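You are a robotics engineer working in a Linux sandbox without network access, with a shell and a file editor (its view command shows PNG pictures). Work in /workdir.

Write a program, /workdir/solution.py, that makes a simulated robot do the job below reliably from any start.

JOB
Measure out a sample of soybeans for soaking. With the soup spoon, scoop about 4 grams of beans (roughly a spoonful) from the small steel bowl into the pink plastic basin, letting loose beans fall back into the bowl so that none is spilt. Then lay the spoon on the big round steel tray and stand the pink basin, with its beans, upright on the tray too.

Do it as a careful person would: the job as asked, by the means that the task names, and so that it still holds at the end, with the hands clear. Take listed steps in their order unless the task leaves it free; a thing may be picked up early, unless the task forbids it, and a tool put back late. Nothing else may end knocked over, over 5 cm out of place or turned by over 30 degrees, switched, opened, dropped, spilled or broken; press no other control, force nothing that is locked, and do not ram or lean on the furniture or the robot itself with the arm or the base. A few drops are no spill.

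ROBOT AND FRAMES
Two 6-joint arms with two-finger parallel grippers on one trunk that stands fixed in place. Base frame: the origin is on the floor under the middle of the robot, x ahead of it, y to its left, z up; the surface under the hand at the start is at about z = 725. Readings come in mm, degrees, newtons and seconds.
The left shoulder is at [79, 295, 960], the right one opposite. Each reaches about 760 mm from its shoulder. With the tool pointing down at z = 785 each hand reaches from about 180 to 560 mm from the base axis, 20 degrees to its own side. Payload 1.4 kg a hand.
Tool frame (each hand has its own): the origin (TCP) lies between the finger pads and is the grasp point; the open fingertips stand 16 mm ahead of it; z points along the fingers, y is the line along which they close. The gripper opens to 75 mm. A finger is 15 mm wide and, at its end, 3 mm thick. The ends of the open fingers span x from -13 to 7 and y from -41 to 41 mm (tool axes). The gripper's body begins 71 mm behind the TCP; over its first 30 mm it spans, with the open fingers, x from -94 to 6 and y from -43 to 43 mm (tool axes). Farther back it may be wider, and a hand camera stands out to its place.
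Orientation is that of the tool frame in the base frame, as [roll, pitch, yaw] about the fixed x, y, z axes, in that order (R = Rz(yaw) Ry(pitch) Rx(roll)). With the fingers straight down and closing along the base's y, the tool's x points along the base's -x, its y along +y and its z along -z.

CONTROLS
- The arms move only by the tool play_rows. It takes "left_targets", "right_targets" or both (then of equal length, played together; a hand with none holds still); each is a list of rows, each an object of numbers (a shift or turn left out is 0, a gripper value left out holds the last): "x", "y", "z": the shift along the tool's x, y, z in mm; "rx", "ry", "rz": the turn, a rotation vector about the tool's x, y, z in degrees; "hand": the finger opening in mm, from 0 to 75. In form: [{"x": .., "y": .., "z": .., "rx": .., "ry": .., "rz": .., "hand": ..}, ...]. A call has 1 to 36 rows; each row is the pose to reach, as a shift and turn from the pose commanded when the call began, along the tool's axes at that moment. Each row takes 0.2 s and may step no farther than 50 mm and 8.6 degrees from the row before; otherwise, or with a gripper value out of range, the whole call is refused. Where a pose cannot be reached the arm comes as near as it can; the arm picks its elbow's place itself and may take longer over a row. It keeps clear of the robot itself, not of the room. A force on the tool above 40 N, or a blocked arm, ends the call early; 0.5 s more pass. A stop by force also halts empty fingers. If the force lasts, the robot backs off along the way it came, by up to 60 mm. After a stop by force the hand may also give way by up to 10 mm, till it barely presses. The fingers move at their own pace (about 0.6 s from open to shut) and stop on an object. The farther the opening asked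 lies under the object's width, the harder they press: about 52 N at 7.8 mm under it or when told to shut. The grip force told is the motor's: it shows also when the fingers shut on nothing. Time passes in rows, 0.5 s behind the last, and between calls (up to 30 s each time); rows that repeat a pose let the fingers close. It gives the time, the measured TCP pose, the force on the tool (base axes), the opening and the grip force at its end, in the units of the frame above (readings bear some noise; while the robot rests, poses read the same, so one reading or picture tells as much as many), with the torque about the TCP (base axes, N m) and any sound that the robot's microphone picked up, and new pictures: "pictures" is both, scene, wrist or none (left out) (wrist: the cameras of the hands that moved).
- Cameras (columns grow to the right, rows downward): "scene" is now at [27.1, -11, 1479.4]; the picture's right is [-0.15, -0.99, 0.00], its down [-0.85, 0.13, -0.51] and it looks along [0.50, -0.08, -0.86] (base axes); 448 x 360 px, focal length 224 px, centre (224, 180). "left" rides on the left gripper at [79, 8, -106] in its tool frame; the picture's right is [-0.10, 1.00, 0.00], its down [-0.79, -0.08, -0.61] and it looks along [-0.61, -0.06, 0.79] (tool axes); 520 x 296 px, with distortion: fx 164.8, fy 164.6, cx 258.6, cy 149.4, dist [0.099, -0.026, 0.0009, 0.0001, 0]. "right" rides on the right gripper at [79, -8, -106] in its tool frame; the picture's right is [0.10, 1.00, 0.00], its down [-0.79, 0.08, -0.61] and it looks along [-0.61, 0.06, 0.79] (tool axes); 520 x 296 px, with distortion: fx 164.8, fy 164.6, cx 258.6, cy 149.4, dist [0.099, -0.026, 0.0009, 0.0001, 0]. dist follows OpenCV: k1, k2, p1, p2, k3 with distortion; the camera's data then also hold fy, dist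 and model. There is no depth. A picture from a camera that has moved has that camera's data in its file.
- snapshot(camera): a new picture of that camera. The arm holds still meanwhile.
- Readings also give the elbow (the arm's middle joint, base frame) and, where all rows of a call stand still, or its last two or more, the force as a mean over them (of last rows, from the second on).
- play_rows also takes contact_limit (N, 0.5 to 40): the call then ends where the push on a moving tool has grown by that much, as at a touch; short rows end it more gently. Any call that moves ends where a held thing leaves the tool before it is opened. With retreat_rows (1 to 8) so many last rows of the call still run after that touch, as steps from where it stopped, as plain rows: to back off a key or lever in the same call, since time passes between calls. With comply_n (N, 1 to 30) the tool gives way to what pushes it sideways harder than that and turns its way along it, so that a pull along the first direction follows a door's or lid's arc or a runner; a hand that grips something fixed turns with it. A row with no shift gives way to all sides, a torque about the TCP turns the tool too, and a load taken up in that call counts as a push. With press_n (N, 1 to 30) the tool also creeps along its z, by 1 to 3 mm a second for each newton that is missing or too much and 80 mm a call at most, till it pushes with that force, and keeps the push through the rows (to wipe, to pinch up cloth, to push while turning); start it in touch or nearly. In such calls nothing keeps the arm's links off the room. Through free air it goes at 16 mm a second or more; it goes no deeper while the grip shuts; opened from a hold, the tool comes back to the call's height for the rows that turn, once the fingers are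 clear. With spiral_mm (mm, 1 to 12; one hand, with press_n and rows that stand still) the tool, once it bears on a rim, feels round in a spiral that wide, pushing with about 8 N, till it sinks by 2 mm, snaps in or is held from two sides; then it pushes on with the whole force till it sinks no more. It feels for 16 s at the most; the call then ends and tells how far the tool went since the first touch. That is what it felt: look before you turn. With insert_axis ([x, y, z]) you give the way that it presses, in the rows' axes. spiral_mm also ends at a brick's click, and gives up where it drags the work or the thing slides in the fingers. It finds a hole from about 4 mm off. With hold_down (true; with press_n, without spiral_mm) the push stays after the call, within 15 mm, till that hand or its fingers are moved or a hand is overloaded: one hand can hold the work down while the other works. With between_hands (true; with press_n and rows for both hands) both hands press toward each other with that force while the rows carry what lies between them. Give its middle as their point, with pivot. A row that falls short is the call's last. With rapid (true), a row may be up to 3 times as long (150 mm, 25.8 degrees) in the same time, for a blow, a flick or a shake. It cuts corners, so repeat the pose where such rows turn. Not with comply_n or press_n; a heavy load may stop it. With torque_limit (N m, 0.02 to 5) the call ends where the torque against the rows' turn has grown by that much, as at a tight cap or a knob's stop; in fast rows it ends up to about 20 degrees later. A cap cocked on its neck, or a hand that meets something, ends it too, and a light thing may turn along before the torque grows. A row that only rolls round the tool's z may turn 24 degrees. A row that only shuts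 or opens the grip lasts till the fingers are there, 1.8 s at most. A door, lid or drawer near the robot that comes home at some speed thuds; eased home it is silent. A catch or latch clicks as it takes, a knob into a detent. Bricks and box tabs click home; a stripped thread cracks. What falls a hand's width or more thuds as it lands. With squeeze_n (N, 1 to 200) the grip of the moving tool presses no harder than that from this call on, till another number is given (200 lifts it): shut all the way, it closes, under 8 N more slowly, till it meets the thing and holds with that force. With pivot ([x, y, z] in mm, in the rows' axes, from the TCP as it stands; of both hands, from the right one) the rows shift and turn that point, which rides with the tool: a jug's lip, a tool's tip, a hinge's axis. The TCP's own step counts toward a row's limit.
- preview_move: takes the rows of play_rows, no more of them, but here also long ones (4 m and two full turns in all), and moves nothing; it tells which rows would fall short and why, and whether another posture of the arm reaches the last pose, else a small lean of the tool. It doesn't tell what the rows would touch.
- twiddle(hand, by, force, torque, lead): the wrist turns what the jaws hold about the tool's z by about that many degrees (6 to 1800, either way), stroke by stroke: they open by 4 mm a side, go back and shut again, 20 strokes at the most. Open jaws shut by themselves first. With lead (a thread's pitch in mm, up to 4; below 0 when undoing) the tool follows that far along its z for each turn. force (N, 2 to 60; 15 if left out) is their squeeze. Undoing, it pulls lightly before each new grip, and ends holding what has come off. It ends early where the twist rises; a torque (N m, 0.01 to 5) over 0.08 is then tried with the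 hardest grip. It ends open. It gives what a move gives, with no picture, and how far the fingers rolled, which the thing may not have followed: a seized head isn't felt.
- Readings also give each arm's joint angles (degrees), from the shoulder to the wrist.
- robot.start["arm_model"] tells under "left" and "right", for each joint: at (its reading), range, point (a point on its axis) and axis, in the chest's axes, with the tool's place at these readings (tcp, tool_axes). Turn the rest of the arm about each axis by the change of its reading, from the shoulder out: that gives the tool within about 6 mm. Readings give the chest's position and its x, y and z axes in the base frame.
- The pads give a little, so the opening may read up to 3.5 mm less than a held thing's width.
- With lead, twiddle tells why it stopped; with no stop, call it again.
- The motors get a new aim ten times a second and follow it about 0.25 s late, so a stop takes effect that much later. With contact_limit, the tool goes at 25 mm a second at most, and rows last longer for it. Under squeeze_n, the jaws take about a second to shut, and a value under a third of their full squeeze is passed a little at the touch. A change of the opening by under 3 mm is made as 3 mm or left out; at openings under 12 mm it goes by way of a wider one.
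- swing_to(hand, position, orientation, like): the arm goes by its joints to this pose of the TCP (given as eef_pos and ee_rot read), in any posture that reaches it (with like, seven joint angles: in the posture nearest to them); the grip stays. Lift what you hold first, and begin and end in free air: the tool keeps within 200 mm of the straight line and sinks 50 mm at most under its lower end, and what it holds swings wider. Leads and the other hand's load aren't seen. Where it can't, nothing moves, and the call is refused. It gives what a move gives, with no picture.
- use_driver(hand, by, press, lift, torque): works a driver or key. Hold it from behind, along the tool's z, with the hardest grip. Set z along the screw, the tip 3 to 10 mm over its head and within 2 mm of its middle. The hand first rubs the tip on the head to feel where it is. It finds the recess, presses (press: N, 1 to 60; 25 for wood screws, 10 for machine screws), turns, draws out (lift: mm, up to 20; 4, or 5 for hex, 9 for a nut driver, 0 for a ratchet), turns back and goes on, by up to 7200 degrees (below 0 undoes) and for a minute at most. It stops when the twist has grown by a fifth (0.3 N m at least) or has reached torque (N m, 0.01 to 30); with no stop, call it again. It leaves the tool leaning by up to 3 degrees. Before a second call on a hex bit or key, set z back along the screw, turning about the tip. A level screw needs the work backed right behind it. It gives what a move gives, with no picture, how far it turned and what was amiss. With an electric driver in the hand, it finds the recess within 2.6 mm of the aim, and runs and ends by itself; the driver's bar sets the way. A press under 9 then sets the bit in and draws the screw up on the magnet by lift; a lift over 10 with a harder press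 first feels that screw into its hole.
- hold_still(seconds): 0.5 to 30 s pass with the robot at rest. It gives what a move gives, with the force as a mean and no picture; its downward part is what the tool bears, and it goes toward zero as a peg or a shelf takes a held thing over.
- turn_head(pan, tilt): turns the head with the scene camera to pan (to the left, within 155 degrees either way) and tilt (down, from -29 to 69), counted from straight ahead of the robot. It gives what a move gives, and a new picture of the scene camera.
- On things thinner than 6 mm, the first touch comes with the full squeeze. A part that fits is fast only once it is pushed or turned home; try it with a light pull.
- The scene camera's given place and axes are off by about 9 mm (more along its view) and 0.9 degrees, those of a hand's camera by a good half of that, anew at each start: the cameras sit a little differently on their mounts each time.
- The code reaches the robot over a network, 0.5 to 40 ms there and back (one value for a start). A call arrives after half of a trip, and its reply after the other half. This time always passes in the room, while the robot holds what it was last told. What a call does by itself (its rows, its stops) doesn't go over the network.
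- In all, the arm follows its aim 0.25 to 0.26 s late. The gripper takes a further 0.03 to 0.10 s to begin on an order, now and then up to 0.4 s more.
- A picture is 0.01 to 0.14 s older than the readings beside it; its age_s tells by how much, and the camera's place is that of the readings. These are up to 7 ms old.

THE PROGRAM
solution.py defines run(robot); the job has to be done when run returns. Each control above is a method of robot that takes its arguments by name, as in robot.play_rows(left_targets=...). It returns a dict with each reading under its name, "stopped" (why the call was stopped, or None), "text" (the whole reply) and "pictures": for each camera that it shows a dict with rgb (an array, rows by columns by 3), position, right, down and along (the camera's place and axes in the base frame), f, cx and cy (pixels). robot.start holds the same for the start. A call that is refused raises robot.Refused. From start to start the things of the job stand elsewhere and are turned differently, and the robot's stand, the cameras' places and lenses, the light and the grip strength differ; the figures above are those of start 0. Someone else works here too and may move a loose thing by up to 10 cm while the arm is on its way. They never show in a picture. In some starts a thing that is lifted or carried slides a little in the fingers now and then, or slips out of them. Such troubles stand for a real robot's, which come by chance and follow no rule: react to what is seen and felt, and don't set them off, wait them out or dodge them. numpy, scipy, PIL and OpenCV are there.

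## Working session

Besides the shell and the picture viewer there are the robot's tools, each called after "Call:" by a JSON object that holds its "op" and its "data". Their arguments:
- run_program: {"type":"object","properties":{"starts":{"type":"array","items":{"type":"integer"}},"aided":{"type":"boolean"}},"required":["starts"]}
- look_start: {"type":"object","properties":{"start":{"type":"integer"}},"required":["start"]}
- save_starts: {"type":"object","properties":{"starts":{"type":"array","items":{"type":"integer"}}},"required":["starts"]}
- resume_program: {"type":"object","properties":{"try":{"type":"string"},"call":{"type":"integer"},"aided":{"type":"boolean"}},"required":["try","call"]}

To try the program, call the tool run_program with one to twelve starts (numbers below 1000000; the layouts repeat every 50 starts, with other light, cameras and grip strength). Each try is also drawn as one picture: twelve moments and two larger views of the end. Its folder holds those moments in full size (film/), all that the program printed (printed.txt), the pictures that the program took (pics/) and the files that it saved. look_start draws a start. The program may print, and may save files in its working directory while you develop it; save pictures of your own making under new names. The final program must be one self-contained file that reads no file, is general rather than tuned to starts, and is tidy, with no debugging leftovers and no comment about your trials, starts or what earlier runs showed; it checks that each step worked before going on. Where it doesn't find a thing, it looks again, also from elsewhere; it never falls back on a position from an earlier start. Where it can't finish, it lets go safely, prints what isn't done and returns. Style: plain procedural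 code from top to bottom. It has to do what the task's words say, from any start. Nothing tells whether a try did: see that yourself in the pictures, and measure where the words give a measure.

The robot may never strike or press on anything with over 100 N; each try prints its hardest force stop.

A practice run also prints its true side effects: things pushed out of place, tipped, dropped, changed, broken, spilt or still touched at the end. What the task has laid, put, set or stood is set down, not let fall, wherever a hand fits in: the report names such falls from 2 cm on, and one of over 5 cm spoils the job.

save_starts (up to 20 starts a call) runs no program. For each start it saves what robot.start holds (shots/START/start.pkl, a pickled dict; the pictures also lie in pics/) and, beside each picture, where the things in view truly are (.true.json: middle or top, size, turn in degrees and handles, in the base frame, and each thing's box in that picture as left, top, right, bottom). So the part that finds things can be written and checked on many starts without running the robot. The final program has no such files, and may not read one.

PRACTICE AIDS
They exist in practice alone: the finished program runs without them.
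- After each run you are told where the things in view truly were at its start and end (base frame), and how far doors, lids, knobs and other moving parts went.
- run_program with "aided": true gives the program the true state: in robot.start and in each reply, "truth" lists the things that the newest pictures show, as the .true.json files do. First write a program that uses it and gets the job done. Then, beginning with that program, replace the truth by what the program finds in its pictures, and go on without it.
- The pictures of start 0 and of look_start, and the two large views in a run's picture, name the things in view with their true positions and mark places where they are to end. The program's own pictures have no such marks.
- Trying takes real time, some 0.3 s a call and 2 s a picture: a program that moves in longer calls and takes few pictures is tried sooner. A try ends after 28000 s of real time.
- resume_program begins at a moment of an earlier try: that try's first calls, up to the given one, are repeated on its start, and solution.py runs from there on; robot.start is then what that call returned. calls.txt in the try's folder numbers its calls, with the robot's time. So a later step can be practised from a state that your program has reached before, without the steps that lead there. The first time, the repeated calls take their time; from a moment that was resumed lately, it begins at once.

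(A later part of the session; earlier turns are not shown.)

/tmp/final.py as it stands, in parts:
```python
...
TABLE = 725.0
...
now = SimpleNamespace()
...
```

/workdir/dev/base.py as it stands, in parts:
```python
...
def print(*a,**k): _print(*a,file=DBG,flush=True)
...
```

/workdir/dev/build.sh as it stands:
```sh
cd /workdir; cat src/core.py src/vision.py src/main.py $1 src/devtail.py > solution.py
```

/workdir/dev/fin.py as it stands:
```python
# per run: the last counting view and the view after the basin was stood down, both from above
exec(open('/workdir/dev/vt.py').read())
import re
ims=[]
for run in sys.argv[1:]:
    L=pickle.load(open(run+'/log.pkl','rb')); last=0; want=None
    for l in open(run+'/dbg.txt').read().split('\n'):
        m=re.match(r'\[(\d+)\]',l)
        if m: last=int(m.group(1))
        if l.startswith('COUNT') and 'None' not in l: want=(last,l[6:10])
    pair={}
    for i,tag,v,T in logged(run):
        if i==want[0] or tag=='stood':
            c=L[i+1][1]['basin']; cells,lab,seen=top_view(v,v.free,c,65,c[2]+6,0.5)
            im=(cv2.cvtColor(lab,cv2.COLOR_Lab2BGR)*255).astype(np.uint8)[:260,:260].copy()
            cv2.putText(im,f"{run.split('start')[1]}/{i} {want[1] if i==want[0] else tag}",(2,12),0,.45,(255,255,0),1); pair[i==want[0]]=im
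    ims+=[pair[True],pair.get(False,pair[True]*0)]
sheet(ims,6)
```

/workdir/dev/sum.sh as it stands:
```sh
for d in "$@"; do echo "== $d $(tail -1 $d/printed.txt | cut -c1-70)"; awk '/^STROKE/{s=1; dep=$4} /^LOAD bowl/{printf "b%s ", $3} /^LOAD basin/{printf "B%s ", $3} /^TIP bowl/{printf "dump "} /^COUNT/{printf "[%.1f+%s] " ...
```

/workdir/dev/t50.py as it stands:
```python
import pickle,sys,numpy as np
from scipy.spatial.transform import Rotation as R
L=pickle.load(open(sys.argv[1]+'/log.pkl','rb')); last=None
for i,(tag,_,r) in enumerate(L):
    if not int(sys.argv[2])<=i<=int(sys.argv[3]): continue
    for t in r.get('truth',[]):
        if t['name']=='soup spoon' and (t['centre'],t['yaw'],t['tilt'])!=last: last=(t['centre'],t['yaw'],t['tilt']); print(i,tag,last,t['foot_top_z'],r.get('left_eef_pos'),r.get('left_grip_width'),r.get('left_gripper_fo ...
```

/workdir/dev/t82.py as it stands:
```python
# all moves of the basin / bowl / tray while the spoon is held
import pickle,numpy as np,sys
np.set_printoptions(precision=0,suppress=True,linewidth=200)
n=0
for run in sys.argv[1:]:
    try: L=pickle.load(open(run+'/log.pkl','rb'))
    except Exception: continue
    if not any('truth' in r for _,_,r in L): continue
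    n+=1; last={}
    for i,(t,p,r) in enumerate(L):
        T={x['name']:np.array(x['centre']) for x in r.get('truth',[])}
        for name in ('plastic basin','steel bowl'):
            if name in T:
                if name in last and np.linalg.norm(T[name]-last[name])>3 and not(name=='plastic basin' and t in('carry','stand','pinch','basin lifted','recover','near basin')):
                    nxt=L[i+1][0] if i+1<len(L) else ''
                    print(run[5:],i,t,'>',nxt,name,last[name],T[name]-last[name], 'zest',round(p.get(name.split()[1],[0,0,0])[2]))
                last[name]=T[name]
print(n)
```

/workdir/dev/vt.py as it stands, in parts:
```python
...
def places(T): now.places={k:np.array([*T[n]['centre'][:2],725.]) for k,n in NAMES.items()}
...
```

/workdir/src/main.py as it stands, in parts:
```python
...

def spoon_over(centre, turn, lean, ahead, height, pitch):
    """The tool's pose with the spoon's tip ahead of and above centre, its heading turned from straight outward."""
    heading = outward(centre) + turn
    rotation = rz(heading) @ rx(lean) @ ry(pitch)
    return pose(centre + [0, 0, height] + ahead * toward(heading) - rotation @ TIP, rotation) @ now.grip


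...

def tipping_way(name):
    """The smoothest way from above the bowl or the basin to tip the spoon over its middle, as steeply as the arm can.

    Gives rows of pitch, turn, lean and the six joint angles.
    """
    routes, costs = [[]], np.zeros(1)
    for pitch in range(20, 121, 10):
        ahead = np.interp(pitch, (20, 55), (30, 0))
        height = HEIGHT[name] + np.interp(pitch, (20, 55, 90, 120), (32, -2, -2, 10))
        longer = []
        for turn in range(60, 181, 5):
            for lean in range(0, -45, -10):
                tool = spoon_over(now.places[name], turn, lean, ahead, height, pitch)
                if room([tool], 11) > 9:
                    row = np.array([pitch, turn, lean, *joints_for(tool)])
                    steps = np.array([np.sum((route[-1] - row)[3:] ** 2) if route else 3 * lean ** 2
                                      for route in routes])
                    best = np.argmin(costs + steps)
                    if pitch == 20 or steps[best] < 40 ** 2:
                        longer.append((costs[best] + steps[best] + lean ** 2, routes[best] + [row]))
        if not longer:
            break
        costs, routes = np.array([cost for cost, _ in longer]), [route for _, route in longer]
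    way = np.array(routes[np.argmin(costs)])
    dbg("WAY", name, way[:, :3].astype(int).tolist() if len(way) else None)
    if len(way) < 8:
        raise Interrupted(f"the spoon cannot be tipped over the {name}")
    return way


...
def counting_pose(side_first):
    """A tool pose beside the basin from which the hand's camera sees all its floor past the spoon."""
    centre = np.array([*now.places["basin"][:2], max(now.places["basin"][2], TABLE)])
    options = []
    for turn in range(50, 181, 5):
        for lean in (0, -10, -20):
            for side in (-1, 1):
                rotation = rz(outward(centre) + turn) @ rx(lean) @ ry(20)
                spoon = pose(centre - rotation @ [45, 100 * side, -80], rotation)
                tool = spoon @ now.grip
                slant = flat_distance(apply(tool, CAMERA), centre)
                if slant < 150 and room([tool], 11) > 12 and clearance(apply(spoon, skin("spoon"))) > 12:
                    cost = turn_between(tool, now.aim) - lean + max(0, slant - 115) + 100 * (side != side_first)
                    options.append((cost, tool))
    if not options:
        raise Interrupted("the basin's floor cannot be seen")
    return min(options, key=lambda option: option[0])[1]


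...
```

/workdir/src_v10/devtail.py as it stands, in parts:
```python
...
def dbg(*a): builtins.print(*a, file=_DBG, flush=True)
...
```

View /workdir/dev/m0.png

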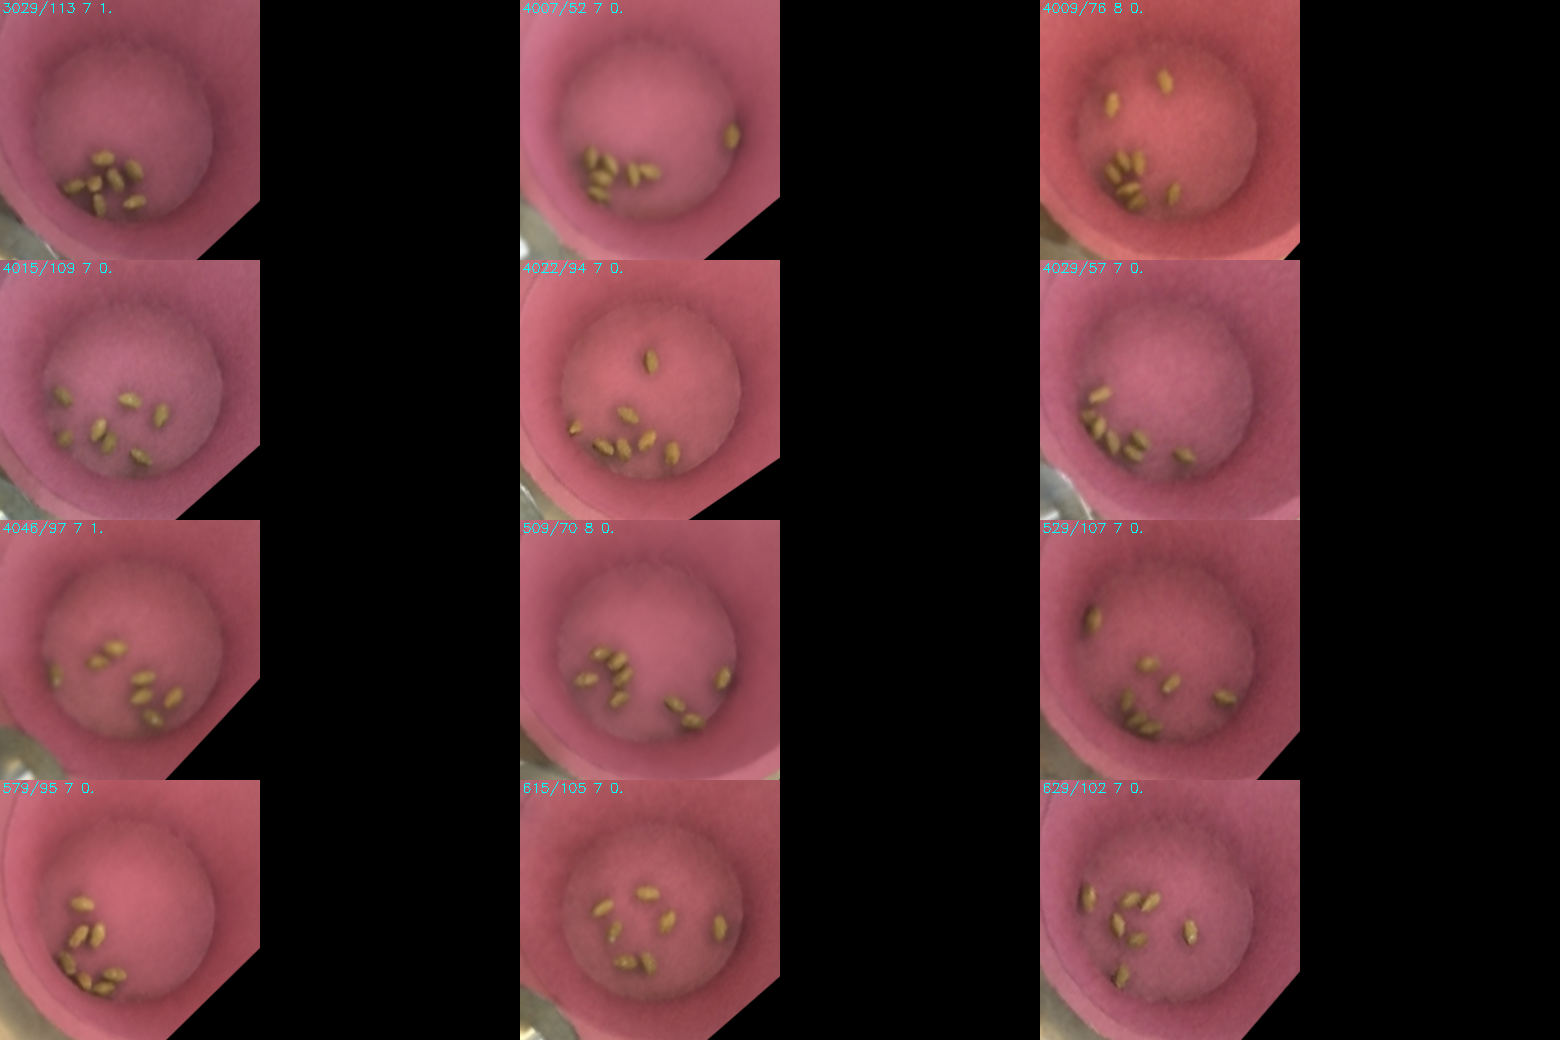

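```bash
cd /workdir; for x in "3029 65" "4009 34" "4029 54" "529 74"; do set -- $x; echo "=== $1"; a=$(($2-2)); b=$(($2+1)); awk "/^\[$a\]/,/^\[$(($b+1))\]/" runs/064_start$1/dbg.txt | grep -v -E "grip|^\[$(($b+1))\]" | cut -c1-190;  python3 -W ignore dev/t50.py runs/064_start$1 $(($a-1)) $b; done
```

```text
=== 3029
[63] play_rows at bowl t=104.4 p=[618.7, 145.9, 810.4] F=[5.7, -3.5, 0.4] w=11.0
   want [625.  143.4 818. ] off [-6.3  2.5 -7.6]
[64] snapshot at basin t=None p=None F=None w=None
   round basin [656.8 187.5 687. ] 0.19 0.82 0.54
LOAD basin 7.1
WAY basin [[20, 60, -10], [30, 80, -20], [40, 90, -20], [50, 100, -20], [60, 110, -20], [70, 125, -10], [80, 130, 0], [90, 125, 0], [100, 120, 0]]
[65] play_rows tip t=111.4 p=[644.8, 210.3, 825.5] F=[-3.2, 0.0, 0.7] w=11.0
   want [647.7 208.4 828.8] off [-2.9  1.9 -3.3]
[66] play_rows tip t=115.9 p=[614.9, 152.6, 804.5] F=[2.5, -1.3, -0.3] w=11.0
   want [615.7 152.2 807. ] off [-0.8  0.4 -2.5]
TIP basin
62 at bowl ([491.0, -27.0, 823.0], 145.0, 26) [789.0, 857.0] None None None
63 at bowl ([635.0, 146.0, 821.0], 140.0, 24) [791.0, 851.0] [618.7, 145.9, 810.4] 11.0 49.6
65 tip ([640.0, 196.0, 818.0], -158.0, 100) [749.0, 887.0] [644.8, 210.3, 825.5] 11.0 49.8
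66 tip ([621.0, 158.0, 798.0], 140.0, 23) [768.0, 829.0] [614.9, 152.6, 804.5] 11.0 49.5
=== 4009
[32] play_rows at bowl t=51.8 p=[622.9, 150.5, 820.5] F=[-4.1, 1.0, 0.2] w=10.9
   want [630.4 147.6 832.1] off [ -7.5   2.9 -11.6]
[33] snapshot at basin t=None p=None F=None w=None
   round basin [660.9 196.2 696.6] 0.23 0.82 0.60
LOAD basin 0.8
WAY basin [[20, 60, -10], [30, 80, -20], [40, 90, -20], [50, 100, -20], [60, 115, -20], [70, 130, -10], [80, 135, 0], [90, 125, 0], [100, 120, 0], [110, 115, 0]]
[34] play_rows tip t=59.5 p=[648.5, 232.6, 836.8] F=[-6.6, -2.8, 1.7] w=10.9
   want [648.6 231.7 838.3] off [-0.1  0.9 -1.5]
[35] play_rows tip t=64.8 p=[619.6, 159.2, 817.1] F=[-2.4, 0.8, 0.0] w=10.9
   want [618.9 159.9 816.1] off [ 0.7 -0.7  1. ]
TIP basin
31 at bowl ([464.0, 22.0, 832.0], 133.0, 19) [803.0, 860.0] None None None
32 at bowl ([643.0, 154.0, 827.0], 142.0, 25) [793.0, 861.0] [622.9, 150.5, 820.5] 10.9 59.9
34 tip ([645.0, 215.0, 823.0], -163.0, 110) [757.0, 889.0] [648.5, 232.6, 836.8] 10.9 60.0
35 tip ([627.0, 170.0, 803.0], 143.0, 24) [769.0, 836.0] [619.6, 159.2, 817.1] 10.9 59.9
=== 4029
[52] play_rows at bowl t=81.4 p=[638.0, 138.0, 833.2] F=[4.7, -2.3, -0.2] w=10.8
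   want [638.6 136.4 832.5] off [-0.6  1.6  0.7]
[53] snapshot at basin t=None p=None F=None w=None
   round basin [676.6 181.3 704.6] 0.28 0.82 0.61
LOAD basin 8.1
WAY basin [[20, 75, -20], [30, 80, -20], [40, 85, -20], [50, 90, -20], [60, 105, -20], [70, 115, -20], [80, 135, -10], [90, 140, 0], [100, 135, 0], [110, 130, 0], [120, 120, -10]]
[54] play_rows tip t=89.3 p=[646.7, 224.3, 842.5] F=[-2.9, -1.0, 2.0] w=11.0
   want [646.1 223.5 841.9] off [0.6 0.8 0.6]
[55] play_rows tip t=94.8 p=[643.8, 135.7, 839.1] F=[-14.1, 6.3, 0.4] w=11.0
   want [640.2 137.5 820.5] off [ 3.6 -1.8 18.6]
TIP basin
51 at bowl ([487.0, -21.0, 826.0], 127.0, 19) [798.0, 854.0] None None None
52 at bowl ([643.0, 143.0, 829.0], 151.0, 35) [795.0, 863.0] [638.0, 138.0, 833.2] 10.8 49.9
54 tip ([637.0, 202.0, 847.0], -155.0, 119) [782.0, 911.0] [646.7, 224.3, 842.5] 11.0 50.0
55 tip ([640.0, 148.0, 828.0], 158.0, 36) [795.0, 862.0] [643.8, 135.7, 839.1] 11.0 50.6
=== 529
[72] play_rows at bowl t=103.0 p=[622.3, 143.5, 826.6] F=[-6.4, 1.8, 0.1] w=11.2
   want [623.4 144.7 824.3] off [-1.1 -1.2  2.3]
[73] snapshot at basin t=None p=None F=None w=None
   round basin [672.4 183.3 702.3] 0.28 0.81 0.56
LOAD basin 5.6
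WAY basin [[20, 60, -10], [30, 80, -20], [40, 85, -20], [50, 95, -20], [60, 110, -20], [70, 120, -20], [80, 135, -10], [90, 140, 0], [100, 135, 0], [110, 130, 0], [120, 120, -10]]
[74] play_rows tip t=111.3 p=[643.8, 229.4, 842.3] F=[-4.1, 0.1, 1.7] w=11.2
   want [643.5 228.4 841.9] off [0.3 1.  0.4]
[75] play_rows tip t=117.0 p=[627.3, 144.1, 815.0] F=[0.3, -0.6, -0.8] w=11.2
   want [631.  143.2 822.5] off [-3.7  0.9 -7.5]
TIP basin
71 at bowl ([486.0, -19.0, 823.0], 125.0, 17) [796.0, 849.0] None None None
72 at bowl ([628.0, 151.0, 821.0], 140.0, 22) [791.0, 850.0] [622.3, 143.5, 826.6] 11.2 50.8
74 tip ([635.0, 208.0, 845.0], -160.0, 118) [780.0, 910.0] [643.8, 229.4, 842.3] 11.2 49.8
75 tip ([637.0, 152.0, 821.0], 140.0, 22) [792.0, 850.0] [627.3, 144.1, 815.0] 11.2 50.0
```

```bash
cd /workdir; python3 - <<'E'
s=open('src/main.py').read()
old='''def tipping_way(name):
'''
new='''def middle_of(name, lowest):
    """The middle of a round thing's foot, no lower than lowest: from a stretched arm the camera sees it too low."""
    return np.array([*now.places[name][:2], max(now.places[name][2], lowest)])


def tipping_way(name):
'''
assert old in s; s=s.replace(old,new)
old='''    routes, costs = [[]], np.zeros(1)
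'''
new='''    centre, routes, costs = middle_of(name, TABLE - 10), [[]], np.zeros(1)
'''
assert old in s; s=s.replace(old,new)
old='''spoon_over(now.places[name], turn, lean, ahead, height, pitch)'''
assert old in s; s=s.replace(old,'spoon_over(centre, turn, lean, ahead, height, pitch)')
old='''    centre = np.array([*now.places["basin"][:2], max(now.places["basin"][2], TABLE)])
    options = []
'''
new='''    centre, options = middle_of("basin", TABLE), []
'''
assert old in s; s=s.replace(old,new)
open('src/main.py','w').write(s)
E
sh dev/build.sh; python3 dev/final.py /tmp/final.py
```

```text
(no output)
```

Call:
{"op": "run_program", "data": {"starts": [3029,529,4029,4009,4129,4109,4115,4146,4133,4124,4148,4125], "aided": true}}

```text
start 3029: the program ran to its end; ended at 205 s after 114 calls; force stops 0; side effects: none; picture: runs/065_start3029/film.png
truly, at the start (base frame, mm): soup spoon middle [315.0, 158.0, 731.0], turned 72.0 degrees; steel bowl middle [520.0, 0.0, 755.0], turned 90.0 degrees; plastic basin middle [672.0, 177.0, 751.0], turned -100.0 degrees; round tray middle [460.0, -228.0, 735.0], turned 90.0 degrees
truly, at the end (base frame, mm): soup spoon middle [487.0, -171.0, 735.0], turned 102.0 degrees; steel bowl middle [520.0, 0.0, 755.0], turned 90.0 degrees; plastic basin middle [395.0, -266.0, 755.0], turned -141.0 degrees; round tray middle [459.0, -228.0, 735.0], turned 90.0 degrees; tea cup middle [501.0, -669.0, 781.0], turned 90.0 degrees
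Done: the basin holds about 3.8 g and stands on the tray with the spoon.

start 529: the program ran to its end; ended at 376 s after 201 calls; force stops 0; side effects: none; picture: runs/065_start529/film.png
truly, at the start (base frame, mm): soup spoon middle [315.0, 158.0, 731.0], turned 72.0 degrees; steel bowl middle [520.0, 0.0, 755.0], turned 90.0 degrees; plastic basin middle [672.0, 177.0, 751.0], turned -100.0 degrees; round tray middle [460.0, -228.0, 735.0], turned 90.0 degrees
truly, at the end (base frame, mm): soup spoon middle [483.0, -190.0, 735.0], turned 100.0 degrees; steel bowl middle [520.0, -26.0, 755.0], turned 104.0 degrees; plastic basin middle [395.0, -265.0, 755.0], turned -138.0 degrees; round tray middle [459.0, -228.0, 735.0], turned 90.0 degrees; tea cup middle [502.0, -669.0, 781.0], turned 90.0 degrees
Done: the basin holds about 3.8 g and stands on the tray with the spoon.

start 4029: the program ran to its end; ended at 274 s after 159 calls; force stops 0; side effects: none; picture: runs/065_start4029/film.png
truly, at the start (base frame, mm): soup spoon middle [315.0, 158.0, 731.0], turned 72.0 degrees; steel bowl middle [520.0, 0.0, 755.0], turned 90.0 degrees; plastic basin middle [672.0, 177.0, 751.0], turned -100.0 degrees; round tray middle [460.0, -228.0, 735.0], turned 90.0 degrees
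truly, at the end (base frame, mm): soup spoon middle [488.0, -168.0, 735.0], turned 110.0 degrees; steel bowl middle [520.0, 0.0, 755.0], turned 90.0 degrees; plastic basin middle [372.0, -241.0, 755.0], turned -141.0 degrees; round tray middle [459.0, -227.0, 735.0], turned 90.0 degrees; tea cup middle [501.0, -669.0, 781.0], turned 90.0 degrees
Done: the basin holds about 3.8 g and stands on the tray with the spoon.

start 4009: the program ran to its end; ended at 246 s after 132 calls; force stops 0; side effects: none; picture: runs/065_start4009/film.png
truly, at the start (base frame, mm): soup spoon middle [339.0, 129.0, 731.0], turned -10.0 degrees; steel bowl middle [494.0, 45.0, 755.0], turned -18.0 degrees; plastic basin middle [674.0, 188.0, 751.0], turned 156.0 degrees; round tray middle [460.0, -228.0, 735.0], turned 90.0 degrees
truly, at the end (base frame, mm): soup spoon middle [505.0, -179.0, 735.0], turned 105.0 degrees; steel bowl middle [494.0, 45.0, 755.0], turned -18.0 degrees; plastic basin middle [389.0, -250.0, 755.0], turned 114.0 degrees; round tray middle [459.0, -227.0, 735.0], turned 90.0 degrees; tea cup middle [501.0, -669.0, 781.0], turned 90.0 degrees
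Done: the basin holds about 4.3 g and stands on the tray with the spoon.

start 4129: the program ran to its end; ended at 442 s after 220 calls; force stops 0; side effects: none; picture: runs/065_start4129/film.png
truly, at the start (base frame, mm): soup spoon middle [315.0, 158.0, 731.0], turned 72.0 degrees; steel bowl middle [520.0, 0.0, 755.0], turned 90.0 degrees; plastic basin middle [672.0, 177.0, 751.0], turned -100.0 degrees; round tray middle [460.0, -228.0, 735.0], turned 90.0 degrees
truly, at the end (base frame, mm): soup spoon middle [489.0, -189.0, 735.0], turned 107.0 degrees; steel bowl middle [520.0, 0.0, 755.0], turned 90.0 degrees; plastic basin middle [383.0, -257.0, 755.0], turned -143.0 degrees; round tray middle [459.0, -226.0, 735.0], turned 89.0 degrees; tea cup middle [502.0, -669.0, 781.0], turned 90.0 degrees
Done: the basin holds about 4.3 g and stands on the tray with the spoon.

start 4109: the program ran to its end; ended at 253 s after 133 calls; force stops 0; side effects: none; picture: runs/065_start4109/film.png
truly, at the start (base frame, mm): soup spoon middle [339.0, 129.0, 731.0], turned -10.0 degrees; steel bowl middle [494.0, 45.0, 755.0], turned -18.0 degrees; plastic basin middle [674.0, 188.0, 751.0], turned 156.0 degrees; round tray middle [460.0, -228.0, 735.0], turned 90.0 degrees
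truly, at the end (base frame, mm): soup spoon middle [508.0, -182.0, 735.0], turned 106.0 degrees; steel bowl middle [494.0, 45.0, 755.0], turned -18.0 degrees; plastic basin middle [384.0, -246.0, 755.0], turned 118.0 degrees; round tray middle [460.0, -226.0, 735.0], turned 90.0 degrees; tea cup middle [501.0, -669.0, 781.0], turned 90.0 degrees
Done: the basin holds about 3.8 g and stands on the tray with the spoon.

start 4115: the program ran to its end; ended at 256 s after 131 calls; force stops 0; side effects: none; picture: runs/065_start4115/film.png
truly, at the start (base frame, mm): soup spoon middle [350.0, 280.0, 731.0], turned 125.0 degrees; steel bowl middle [520.0, 50.0, 755.0], turned 90.0 degrees; plastic basin middle [693.0, 205.0, 751.0], turned 59.0 degrees; round tray middle [460.0, -178.0, 735.0], turned 90.0 degrees
truly, at the end (base frame, mm): soup spoon middle [515.0, -162.0, 735.0], turned 105.0 degrees; steel bowl middle [520.0, 50.0, 755.0], turned 90.0 degrees; plastic basin middle [410.0, -237.0, 755.0], turned 17.0 degrees; round tray middle [460.0, -177.0, 735.0], turned 90.0 degrees; tea cup middle [502.0, -619.0, 781.0], turned 90.0 degrees; tea cup middle [508.0, -695.0, 781.0], turned 90.0 degrees
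Done: the basin holds about 3.8 g and stands on the tray with the spoon.

start 4146: the program ran to its end; ended at 266 s after 145 calls; force stops 0; side effects: none; picture: runs/065_start4146/film.png
truly, at the start (base frame, mm): soup spoon middle [346.0, 213.0, 731.0], turned 101.0 degrees; steel bowl middle [428.0, 36.0, 755.0], turned 170.0 degrees; plastic basin middle [673.0, 155.0, 751.0], turned -97.0 degrees; round tray middle [460.0, -228.0, 735.0], turned 90.0 degrees
truly, at the end (base frame, mm): soup spoon middle [484.0, -159.0, 735.0], turned 109.0 degrees; steel bowl middle [428.0, 36.0, 755.0], turned 170.0 degrees; plastic basin middle [395.0, -258.0, 755.0], turned -138.0 degrees; round tray middle [460.0, -227.0, 735.0], turned 90.0 degrees; tea cup middle [502.0, -669.0, 781.0], turned 90.0 degrees
Done: the basin holds about 3.8 g and stands on the tray with the spoon.

start 4133: the program ran to its end; ended at 198 s after 114 calls; force stops 0; side effects: none; picture: runs/065_start4133/film.png
truly, at the start (base frame, mm): soup spoon middle [371.0, 143.0, 731.0], turned 47.0 degrees; steel bowl middle [583.0, 70.0, 755.0], turned -175.0 degrees; plastic basin middle [529.0, 337.0, 751.0], turned 160.0 degrees; round tray middle [460.0, -178.0, 735.0], turned 90.0 degrees
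truly, at the end (base frame, mm): soup spoon middle [501.0, -153.0, 735.0], turned 101.0 degrees; steel bowl middle [583.0, 70.0, 755.0], turned -175.0 degrees; plastic basin middle [414.0, -239.0, 755.0], turned 104.0 degrees; round tray middle [460.0, -176.0, 735.0], turned 90.0 degrees; tea cup middle [502.0, -619.0, 781.0], turned 90.0 degrees; tea cup middle [508.0, -695.0, 781.0], turned 90.0 degrees
Done: the basin holds about 3.8 g and stands on the tray with the spoon.

start 4124: the program ran to its end; ended at 238 s after 116 calls; force stops 0; side effects: none; picture: runs/065_start4124/film.png
truly, at the start (base frame, mm): soup spoon middle [438.0, 263.0, 731.0], turned 35.0 degrees; steel bowl middle [520.0, 50.0, 755.0], turned 90.0 degrees; plastic basin middle [637.0, 231.0, 751.0], turned 124.0 degrees; round tray middle [460.0, -178.0, 735.0], turned 90.0 degrees
truly, at the end (base frame, mm): soup spoon middle [498.0, -155.0, 735.0], turned 104.0 degrees; steel bowl middle [520.0, 50.0, 755.0], turned 90.0 degrees; plastic basin middle [424.0, -251.0, 755.0], turned 77.0 degrees; round tray middle [460.0, -178.0, 735.0], turned 90.0 degrees; tea cup middle [501.0, -619.0, 781.0], turned 90.0 degrees; tea cup middle [508.0, -695.0, 781.0], turned 90.0 degrees
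Done: the basin holds about 4.3 g and stands on the tray with the spoon.

start 4148: the program ran to its end; ended at 296 s after 151 calls; force stops 0; side effects: none; picture: runs/065_start4148/film.png
truly, at the start (base frame, mm): soup spoon middle [299.0, 202.0, 731.0], turned -91.0 degrees; steel bowl middle [470.0, 0.0, 755.0], turned 90.0 degrees; plastic basin middle [501.0, 226.0, 751.0], turned 24.0 degrees; round tray middle [410.0, -228.0, 735.0], turned 90.0 degrees
truly, at the end (base frame, mm): soup spoon middle [469.0, -190.0, 735.0], turned 93.0 degrees; steel bowl middle [470.0, 0.0, 755.0], turned 90.0 degrees; plastic basin middle [354.0, -272.0, 755.0], turned -17.0 degrees; round tray middle [410.0, -228.0, 735.0], turned 90.0 degrees; tea cup middle [451.0, -669.0, 781.0], turned 90.0 degrees; tea cup middle [458.0, -745.0, 781.0], turned 90.0 degrees; tea tray middle [565.0, -600.0, 742.0], turned 87.0 degrees
Not done, the amount is off: the basin holds about 5.4 g and stands on the tray with the spoon.

start 4125: the program ran to its end; ended at 248 s after 137 calls; force stops 0; side effects: none; picture: runs/065_start4125/film.png
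truly, at the start (base frame, mm): soup spoon middle [243.0, 232.0, 731.0], turned 160.0 degrees; steel bowl middle [420.0, 50.0, 755.0], turned 90.0 degrees; plastic basin middle [410.0, 239.0, 751.0], turned 158.0 degrees; round tray middle [360.0, -178.0, 735.0], turned 90.0 degrees
truly, at the end (base frame, mm): soup spoon middle [398.0, -154.0, 735.0], turned 94.0 degrees; steel bowl middle [420.0, 50.0, 755.0], turned 90.0 degrees; plastic basin middle [319.0, -248.0, 755.0], turned 94.0 degrees; round tray middle [360.0, -178.0, 735.0], turned 90.0 degrees; tea cup middle [401.0, -619.0, 781.0], turned 90.0 degrees; tea cup middle [408.0, -695.0, 781.0], turned 90.0 degrees; tea tray middle [515.0, -550.0, 742.0], turned 87.0 degrees; tea cup middle [472.0, -698.0, 781.0], turned 90.0 degrees; teapot lid middle [568.0, -666.0, 888.0], turned -120.0 degrees; teapot middle [569.0, -663.0, 818.0], turned -120.0 degrees
Done: the basin holds about 4.3 g and stands on the tray with the spoon.
```

```bash
cd /workdir; python3 dev/t82.py runs/065_*; python3 dev/t83.py runs/065_* | grep -v -E "if based|worst"; sh dev/sum.sh runs/065_* | cut -c1-600; grep -E "beans|COUNT" runs/065_start4148/dbg.txt | tr '\n' ';'; python3 -W ignore dev/fin.py runs/065_*
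```

```text
065_start4129 94 tip > tip plastic basin [672. 177. 751.] [-10.  -1.   0.] zest 705
065_start529 54 at basin > at bowl steel bowl [520.   0. 755.] [ -3. -26.   0.] zest 688
065_start529 95 tip > tip plastic basin [672. 177. 751.] [-12.  -1.   0.] zest 703
12
over bowl 63 clear pct [ 3.  8. 13. 16. 18. 19. 21.] zest [-21. -20. -17.  -8.  -1.   8.   8.]
over basin 37 clear pct [14. 14. 14. 20. 24. 29. 34.] zest [-31. -29. -15.  -3.   5.  18.  20.]
back basin 37 clear pct [ 8.  8. 10. 15. 19. 21. 27.] zest [-39. -35. -21.  -7.   1.  11.  12.]
count 53 clear pct [ 0.  3.  6. 14. 21. 25. 34.] zest [-39. -24. -20.  -5.   1.  15.  21.]
back bowl 8 clear pct [ 3.  4.  7. 14. 17. 18. 20.] zest [-14. -14. -14. -13. -12.  -8.  -6.]
== runs/065_start3029 Done: the basin holds about 3.8 g and stands on the tray with the spoo
g relay g [0.0+0.1] |0| b3.9 B3.1 [3.0+0.2] |-0| b5.0 B4.2 [7.0+0.1] FINAL 7.0 p p re=7.0 
== runs/065_start4009 Done: the basin holds about 4.3 g and stands on the tray with the spoo
g g [0.0+0.0] |0| b3.0 B2.9 [3.0+0.0] |1| b0.0 |4| b1.1 B0.9 [4.0+0.0] |6| b4.3 B3.7 [8.0+0.0] FINAL 8.0 p p re=8.0 
== runs/065_start4029 Done: the basin holds about 3.8 g and stands on the tray with the spoo
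g relay g g [0.0+0.0] |0| b5.5 B6.4 <the basin does not stay in place> [0.0+0.0] [5.0+0.0] |0| b4.2 dump b0.0 |-2| b1.6 B1.7 [7.0+0.0] FINAL 7.0 p p re=7.0 
== runs/065_start4109 Done: the basin holds about 3.8 g and stands on the tray with the spoo
g g [0.0+0.0] |0| b5.5 B4.8 [4.0+0.0] |-2| b0.1 |1| b1.6 B1.2 [5.0+0.0] |3| b0.1 |5| b3.3 B2.7 [7.0+0.0] FINAL 7.0 p p re=7.0 
== runs/065_start4115 Done: the basin holds about 3.8 g and stands on the tray with the spoo
g relay g [0.0+0.0] |0| b5.8 B6.5 [5.0+0.1] |-2| b0.1 |0| b1.2 B1.1 [6.0+0.1] |2| b1.3 B1.2 [7.0+0.1] FINAL 7.0 p p re=8.0 
== runs/065_start4124 Done: the basin holds about 4.3 g and stands on the tray with the spoo
g [0.0+0.1] |0| b8.7 dump b0.0 |-4| b3.9 B3.9 [4.0+0.1] |-4| b1.3 B1.1 [4.0+0.0] |-2| b3.0 B2.8 [8.0+0.0] FINAL 8.0 p p re=8.0 
== runs/065_start4125 Done: the basin holds about 4.3 g and stands on the tray with the spoo
g <the arm falls short of a pose> relay g [0.0+0.0] |0| b0.1 |3| b0.9 B0.9 [1.0+0.0] |6| b2.4 B2.2 [3.0+0.0] |7| b4.9 B5.4 [8.0+0.0] FINAL 8.0 p p re=8.0 
== runs/065_start4129 Done: the basin holds about 4.3 g and stands on the tray with the spoo
g g relay g [0.0+0.0] |0| b5.6 B4.7 [4.0+0.0] |-2| b1.0 B0.8 [4.0+0.9] |0| b3.3 B3.1 [6.0+0.9] |1| b4.6 dump b1.0 |-1| b3.5 dump b1.2 |-2| b2.4 B2.1 [6.0+1.1] |-2| b7.1 dump b1.2 |-6| b1.1 |-5| b1.1 |-3| b2.5 B2.2 [8.0+1.0] FINAL 8.0 p p re=8.0 
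== runs/065_start4133 Done: the basin holds about 3.8 g and stands on the tray with the spoo
g relay g [0.0+0.0] |0| b5.7 B5.1 [5.0+0.0] |-2| b2.7 B2.3 [7.0+0.0] FINAL 7.0 p p re=7.0 
== runs/065_start4146 Done: the basin holds about 3.8 g and stands on the tray with the spoo
g relay g [0.0+0.0] |0| b4.2 B4.3 [0.0+0.0] [4.0+0.0] |-1| b0.0 |2| b2.7 B2.3 [0.0+0.0] [6.0+0.0] |3| b1.0 B1.1 [0.0+0.0] [7.0+0.0] FINAL 7.0 p p <a pose is out of reach> re=8.0 
== runs/065_start4148 Not done, the amount is off: the basin holds about 5.4 g and stands on
g relay g [0.0+0.1] |0| b1.5 B1.1 [1.0+0.0] |2| b0.2 |5| b0.2 |8| b5.4 B4.8 [4.0+1.0] |6| b2.6 B2.7 [5.0+1.0] |8| b4.3 B4.8 [10.0+0.8] FINAL 10.0 p p re=9.0 
== runs/065_start529 Done: the basin holds about 3.8 g and stands on the tray with the spoo
g g relay g [0.0+0.0] |0| b8.6 dump b1.4 |-4| b2.5 B2.2 [1.0+1.2] |-2| b5.7 B5.4 [5.0+1.1] |-3| b6.3 dump b1.3 |-5| b2.7 B2.2 [6.0+1.2] |-4| b7.0 dump b1.4 |-8| b3.0 B2.4 [7.0+1.2] FINAL 7.0 p p re=7.0 
   beans 0.0 0;COUNT 0 0.1;   beans 1.1 1;COUNT 1 0.0;   beans 4.5 4;COUNT 4 1.0;   beans 5.6 5;COUNT 5 1.0;   beans 10.2 9;COUNT 10 0.8;   beans 9.0 9;RECOUNT 9 10;
```

View /workdir/dev/m0.png

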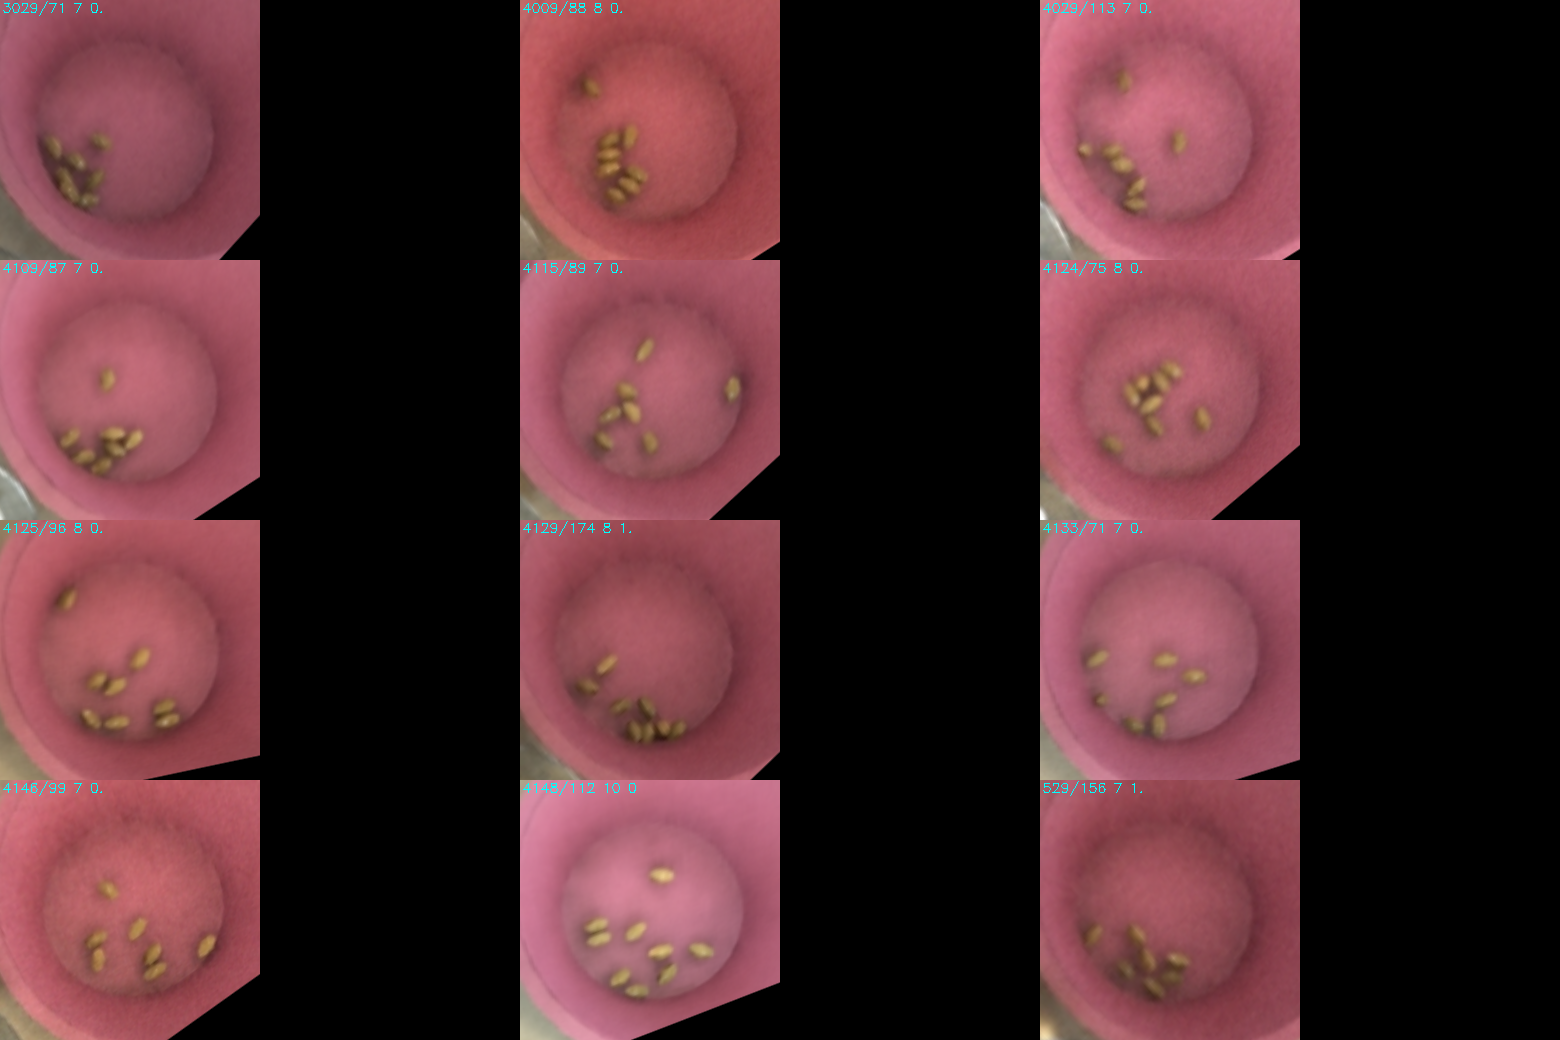

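```bash
cd /workdir; grep -n -E "round bowl|^\[5[0-8]\]|STROKE" runs/065_start529/dbg.txt | head -24 | cut -c1-150;  python3 -W ignore dev/t50.py runs/065_start529 52 58; echo; awk '/^TIP basin/{f=1} f{print} /^COUNT [0-9]/{if(f)exit}' runs/065_start4029/dbg.txt | grep -E "round basin|want|RECOV|COUNT" | cut -c1-120; echo; awk '/^TIP basin/{f=1} f{print} /^COUNT [0-9]/{if(f)exit}' runs/065_start4146/dbg.txt | grep -E "round basin|want|RECOV|COUNT" | cut -c1-120
```

```text
8:   round bowl [537.4   1.2 725. ] 0.68 0.70 1.00
79:   round bowl [535.3  22.9 702.7] 0.23 0.43 0.65
87:   round bowl [527.7  13.7 712.7] 0.09 0.57 0.33
101:[50] snapshot lifted t=None p=None F=None w=None
103:   round bowl [535.2  20.6 688. ] 0.35 0.49 1.00
104:[51] play_rows lifted t=70.2 p=[591.5, 206.2, 848.6] F=[1.8, -1.1, 2.3] w=11.2
106:[52] play_rows lifted t=71.7 p=[588.1, 205.2, 846.9] F=[2.0, -1.1, 1.4] w=11.2
108:[53] snapshot at basin t=None p=None F=None w=None
114:STROKE 70 -10 0.0
115:[54] play_rows at basin t=74.2 p=[494.8, 6.8, 810.6] F=[-2.3, 6.3, 1.3] w=11.2
117:[55] snapshot at bowl t=None p=None F=None w=None
119:   round bowl [536.4 -31.8 730.8] 0.36 0.61 0.53
120:STROKE 70 -15 0.0
121:[56] play_rows at bowl t=76.3 p=[488.0, -58.2, 848.2] F=[-0.8, 0.5, 1.5] w=11.2
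123:[57] snapshot at bowl t=None p=None F=None w=None
125:   round bowl [525.2  -6.  706.7] 0.26 0.61 0.58
126:STROKE 70 -10 0.0
127:[58] play_rows at bowl t=77.3 p=[477.6, -34.4, 820.0] F=[-0.7, -0.9, 1.4] w=11.2
131:   round bowl [526.7  -6.6 705. ] 0.27 0.64 0.67
132:STROKE 70 -10 0.0
145:   round bowl [521.4  -8.2 711.5] 0.33 0.63 0.66
158:   round bowl [521.1  -7.6 711.5] 0.32 0.61 0.67
161:STROKE 70 -10 -4.0
166:   round bowl [530.4 -16.8 713.6] 0.26 0.66 0.60
52 lifted ([589.0, 215.0, 835.0], 149.0, 19) [807.0, 864.0] [588.1, 205.2, 846.9] 11.2 49.6
54 at basin ([486.0, 23.0, 785.0], 130.0, 13) [766.0, 804.0] [494.8, 6.8, 810.6] 11.2 49.9
56 at bowl ([495.0, -66.0, 843.0], 124.0, 22) [819.0, 867.0] [488.0, -58.2, 848.2] 11.2 49.9
58 at bowl ([483.0, -42.0, 813.0], 126.0, 18) [791.0, 836.0] [477.6, -34.4, 820.0] 11.2 49.9

   want [567.  231.3 842.5] off [-6.3  1.8 -5.8]
   round basin [693.3 168.7 726. ] 0.65 0.83 0.72
   want [594.2 206.2 843.8] off [-1.2 -0.5 -1.2]
   round basin [649.5 183.4 688.4] 0.41 0.80 0.63
   want [548.8 220.1 842.9] off [-4.9  1.5 -4.8]
   round basin [715.  143.1 729.6] 0.40 0.59 0.54
   want [602.3 194.4 828. ] off [-2.7 -1.4 -1.5]
   round basin [668.5 177.2 699.5] 0.36 0.80 0.60
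RECOVER the basin does not stay in place
   want [602.3 194.4 858. ] off [-1.7  0.4 -3.7]
   want [250. 480. 960.] off [-0.7 -1.8 -0.6]
   round basin [694.7 178.2 725. ] 0.92 0.87 1.00
   want [561.8 177.4 842.6] off [-4.5  0.6 -6.4]
   want [561.8 177.4 842.6] off [-0.1 -1.1 -0.6]
   round basin [650.1 188.6 675.9] 0.34 0.79 0.67
COUNT None 0.0
   want [544.6 189.  841.2] off [-0.8 -0.4 -4.2]
   round basin [712.7 163.  737.2] 0.60 0.82 0.62
   want [590.  168.3 834.9] off [-3.9  0.8 -3.8]
   round basin [676.8 176.1 703.6] 0.38 0.79 0.56
   want [574.2 194.3 841.5] off [-0.1 -0.1  5.1]
   round basin [681.  174.5 709.5] 0.55 0.84 0.81
COUNT 5 0.0

   want [564.7 166.2 850.5] off [-1.3  0.9 -4.2]
   round basin [675.6 167.7 744.2] 0.50 0.80 0.59
COUNT None 0.0
   want [569.8 179.2 862.1] off [-1.7 -0.7 -5.7]
   round basin [678.6 167.3 745.1] 0.54 0.81 0.72
COUNT 4 0.0
```

```bash
cd /workdir; cat > dev/t84.py <<'E'
# errors of the round things' estimates by kind of view
import pickle,numpy as np,sys,collections
np.set_printoptions(precision=0,suppress=True,linewidth=200)
N=dict(bowl="steel bowl", basin="plastic basin", tray="round tray")
R=collections.defaultdict(list)
for run in sys.argv[1:]:
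    try: L=pickle.load(open(run+'/log.pkl','rb'))
    except Exception: continue
    T={}
    for i,(t,p,r) in enumerate(L[:-1]):
        T.update({x['name']:np.array(x['centre']) for x in r.get('truth',[])})
        if i and 'left' in r.get('pictures',{}):
            for n in N:
                q=L[i+1][1]
                if n in p and N[n] in T and not np.array_equal(p[n],q[n]):
                    d=np.hypot(*(np.array(r['pictures']['left']['position'])-T[N[n]])[:2])
                    R[n,t].append((np.hypot(*(q[n]-T[N[n]])[:2]),q[n][2]-725,d))
for k,v in sorted(R.items()):
    v=np.array(v)
    if len(v)>8: print(k,len(v),'flat',np.percentile(v[:,0],[50,90,99,100]),'z',np.percentile(v[:,1],[0,1,10,50,90,99,100]),'dist',np.percentile(v[:,2],[10,50,90]))
E
python3 dev/t84.py runs/039_* runs/04[0-6]_* runs/059_* runs/06[0345]_*
```

```text
('basin', 'at basin') 903 flat [ 6. 13. 22. 63.] z [-49. -37. -20.  -2.  10.  20.  29.] dist [ 12.  91. 152.]
('basin', 'hover') 158 flat [ 9. 21. 35. 67.] z [-24. -21. -16.   3.  18.  28.  31.] dist [ 82. 160. 217.]
('basin', 'lifted') 42 flat [ 9. 14. 19. 21.] z [-19. -19. -15.  -8.   7.  12.  13.] dist [170. 197. 233.]
('basin', 'near') 27 flat [11. 15. 19. 20.] z [-17. -17. -14. -11.   1.   3.   3.] dist [164. 188. 216.]
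('basin', 'near basin') 108 flat [ 5. 16. 22. 22.] z [-41. -40. -36.  -3.  11.  12.  21.] dist [136. 144. 149.]
('basin', 'recount') 102 flat [12. 26. 33. 47.] z [-22. -18. -10.   8.  24.  30.  31.] dist [ 49.  67. 119.]
('bowl', 'at bowl') 1416 flat [ 9. 17. 23. 34.] z [-22. -20. -13.  -1.   4.   8.  10.] dist [ 7. 16. 31.]
('bowl', 'carry') 99 flat [ 7. 18. 26. 29.] z [-15. -15. -10.  -3.   6.   9.  10.] dist [ 43. 148. 206.]
('bowl', 'hover') 159 flat [13. 27. 33. 34.] z [-27. -24. -16.  -3.   9.  22.  23.] dist [158. 207. 230.]
('bowl', 'lifted') 62 flat [10. 19. 24. 26.] z [-37. -36. -25.  -6.   5.  18.  18.] dist [157. 186. 222.]
('bowl', 'near') 27 flat [11. 17. 21. 22.] z [-22. -22. -16.  -8.  -1.   5.   5.] dist [155. 187. 209.]
('tray', 'at tray') 111 flat [13. 23. 57. 63.] z [-25. -20. -16.   1.  14.  19.  22.] dist [33. 57. 89.]
('tray', 'carry') 53 flat [10. 24. 30. 30.] z [-25. -22. -14.  -1.   8.  15.  18.] dist [145. 177. 193.]
('tray', 'hover') 213 flat [14. 26. 50. 56.] z [-33. -25. -17.   3.  15.  22.  30.] dist [ 25.  64. 134.]
```

```bash
cd /workdir; cat > dev/t85.py <<'E'
import sys,numpy as np
rows=[]
for run in sys.argv[1:]:
    try: txt=open(run+'/dbg.txt').read().split('\n')
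    except Exception: continue
    cnt=0;cl=0;stuck=0;b=B=None;tipped=False;dump=False
    for l in txt:
        w=l.split()
        if l.startswith('LOAD bowl'):
            if dump: stuck,cl=cl,float(w[2]); dump=False
            else:
                b=float(w[2])
                if b-cl<=0.6: cl=min(cl,b)
        if l.startswith('LOAD basin'): B=float(w[2])
        if l.startswith('TIP bowl'): dump=True
        if l.startswith('TIP basin'): tipped=True
        if l.startswith('COUNT') and w[1]!='None':
            n=float(w[1])
            if tipped: rows.append((b,B,cl,stuck,cnt,n,float(w[2]),int(run.split('start')[1])))
            stuck,cl=cl,float(w[2]); cnt=n; tipped=False
r=np.array(rows); b,B,cl,st,c0,c1,rest,_=r.T
tot=c1-c0+np.round(rest)
print(len(r))
for name,e in(('b',b),('B',B),('mean',(b+B)/2)):
    k=np.polyfit(tot,e,1); print(name,k.round(2),np.std(e-np.polyval(k,tot)).round(2), np.std((e-np.polyval(k,tot))[tot<=5]).round(2))
np.set_printoptions(suppress=True,precision=1,linewidth=200)
most=4/.54-c0+1.1+(cl+np.minimum(st,cl))/2
print('over 8:\n',np.c_[r,most][c1>8])
for off in(0,.2,.4,.6): rej=(B+off>=most)&(b<most); print('B+',off,'rejects good',(rej&(c1<=8)).sum(),'bad',(rej&(c1>8)).sum())
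print('final',np.unique(c1[c1>=7],return_counts=True))
E
python3 dev/t85.py runs/03[89]_* runs/04[0-6]_* runs/059_* runs/06[0345]_*
```

```text
343
b [1.01 0.37] 0.52 0.48
B [0.98 0.17] 0.44 0.4
mean [1.   0.27] 0.44 0.41
over 8:
 [[   3.7    3.2    0.     0.     5.     9.     0.   503.     3.5]
 [   4.3    4.8    1.     1.     5.    10.     0.8 4148.     4.5]]
B+ 0 rejects good 1 bad 1
B+ 0.2 rejects good 5 bad 1
B+ 0.4 rejects good 5 bad 1
B+ 0.6 rejects good 15 bad 1
final (array([ 7.,  8.,  9., 10.]), array([82, 25,  1,  1]))
```

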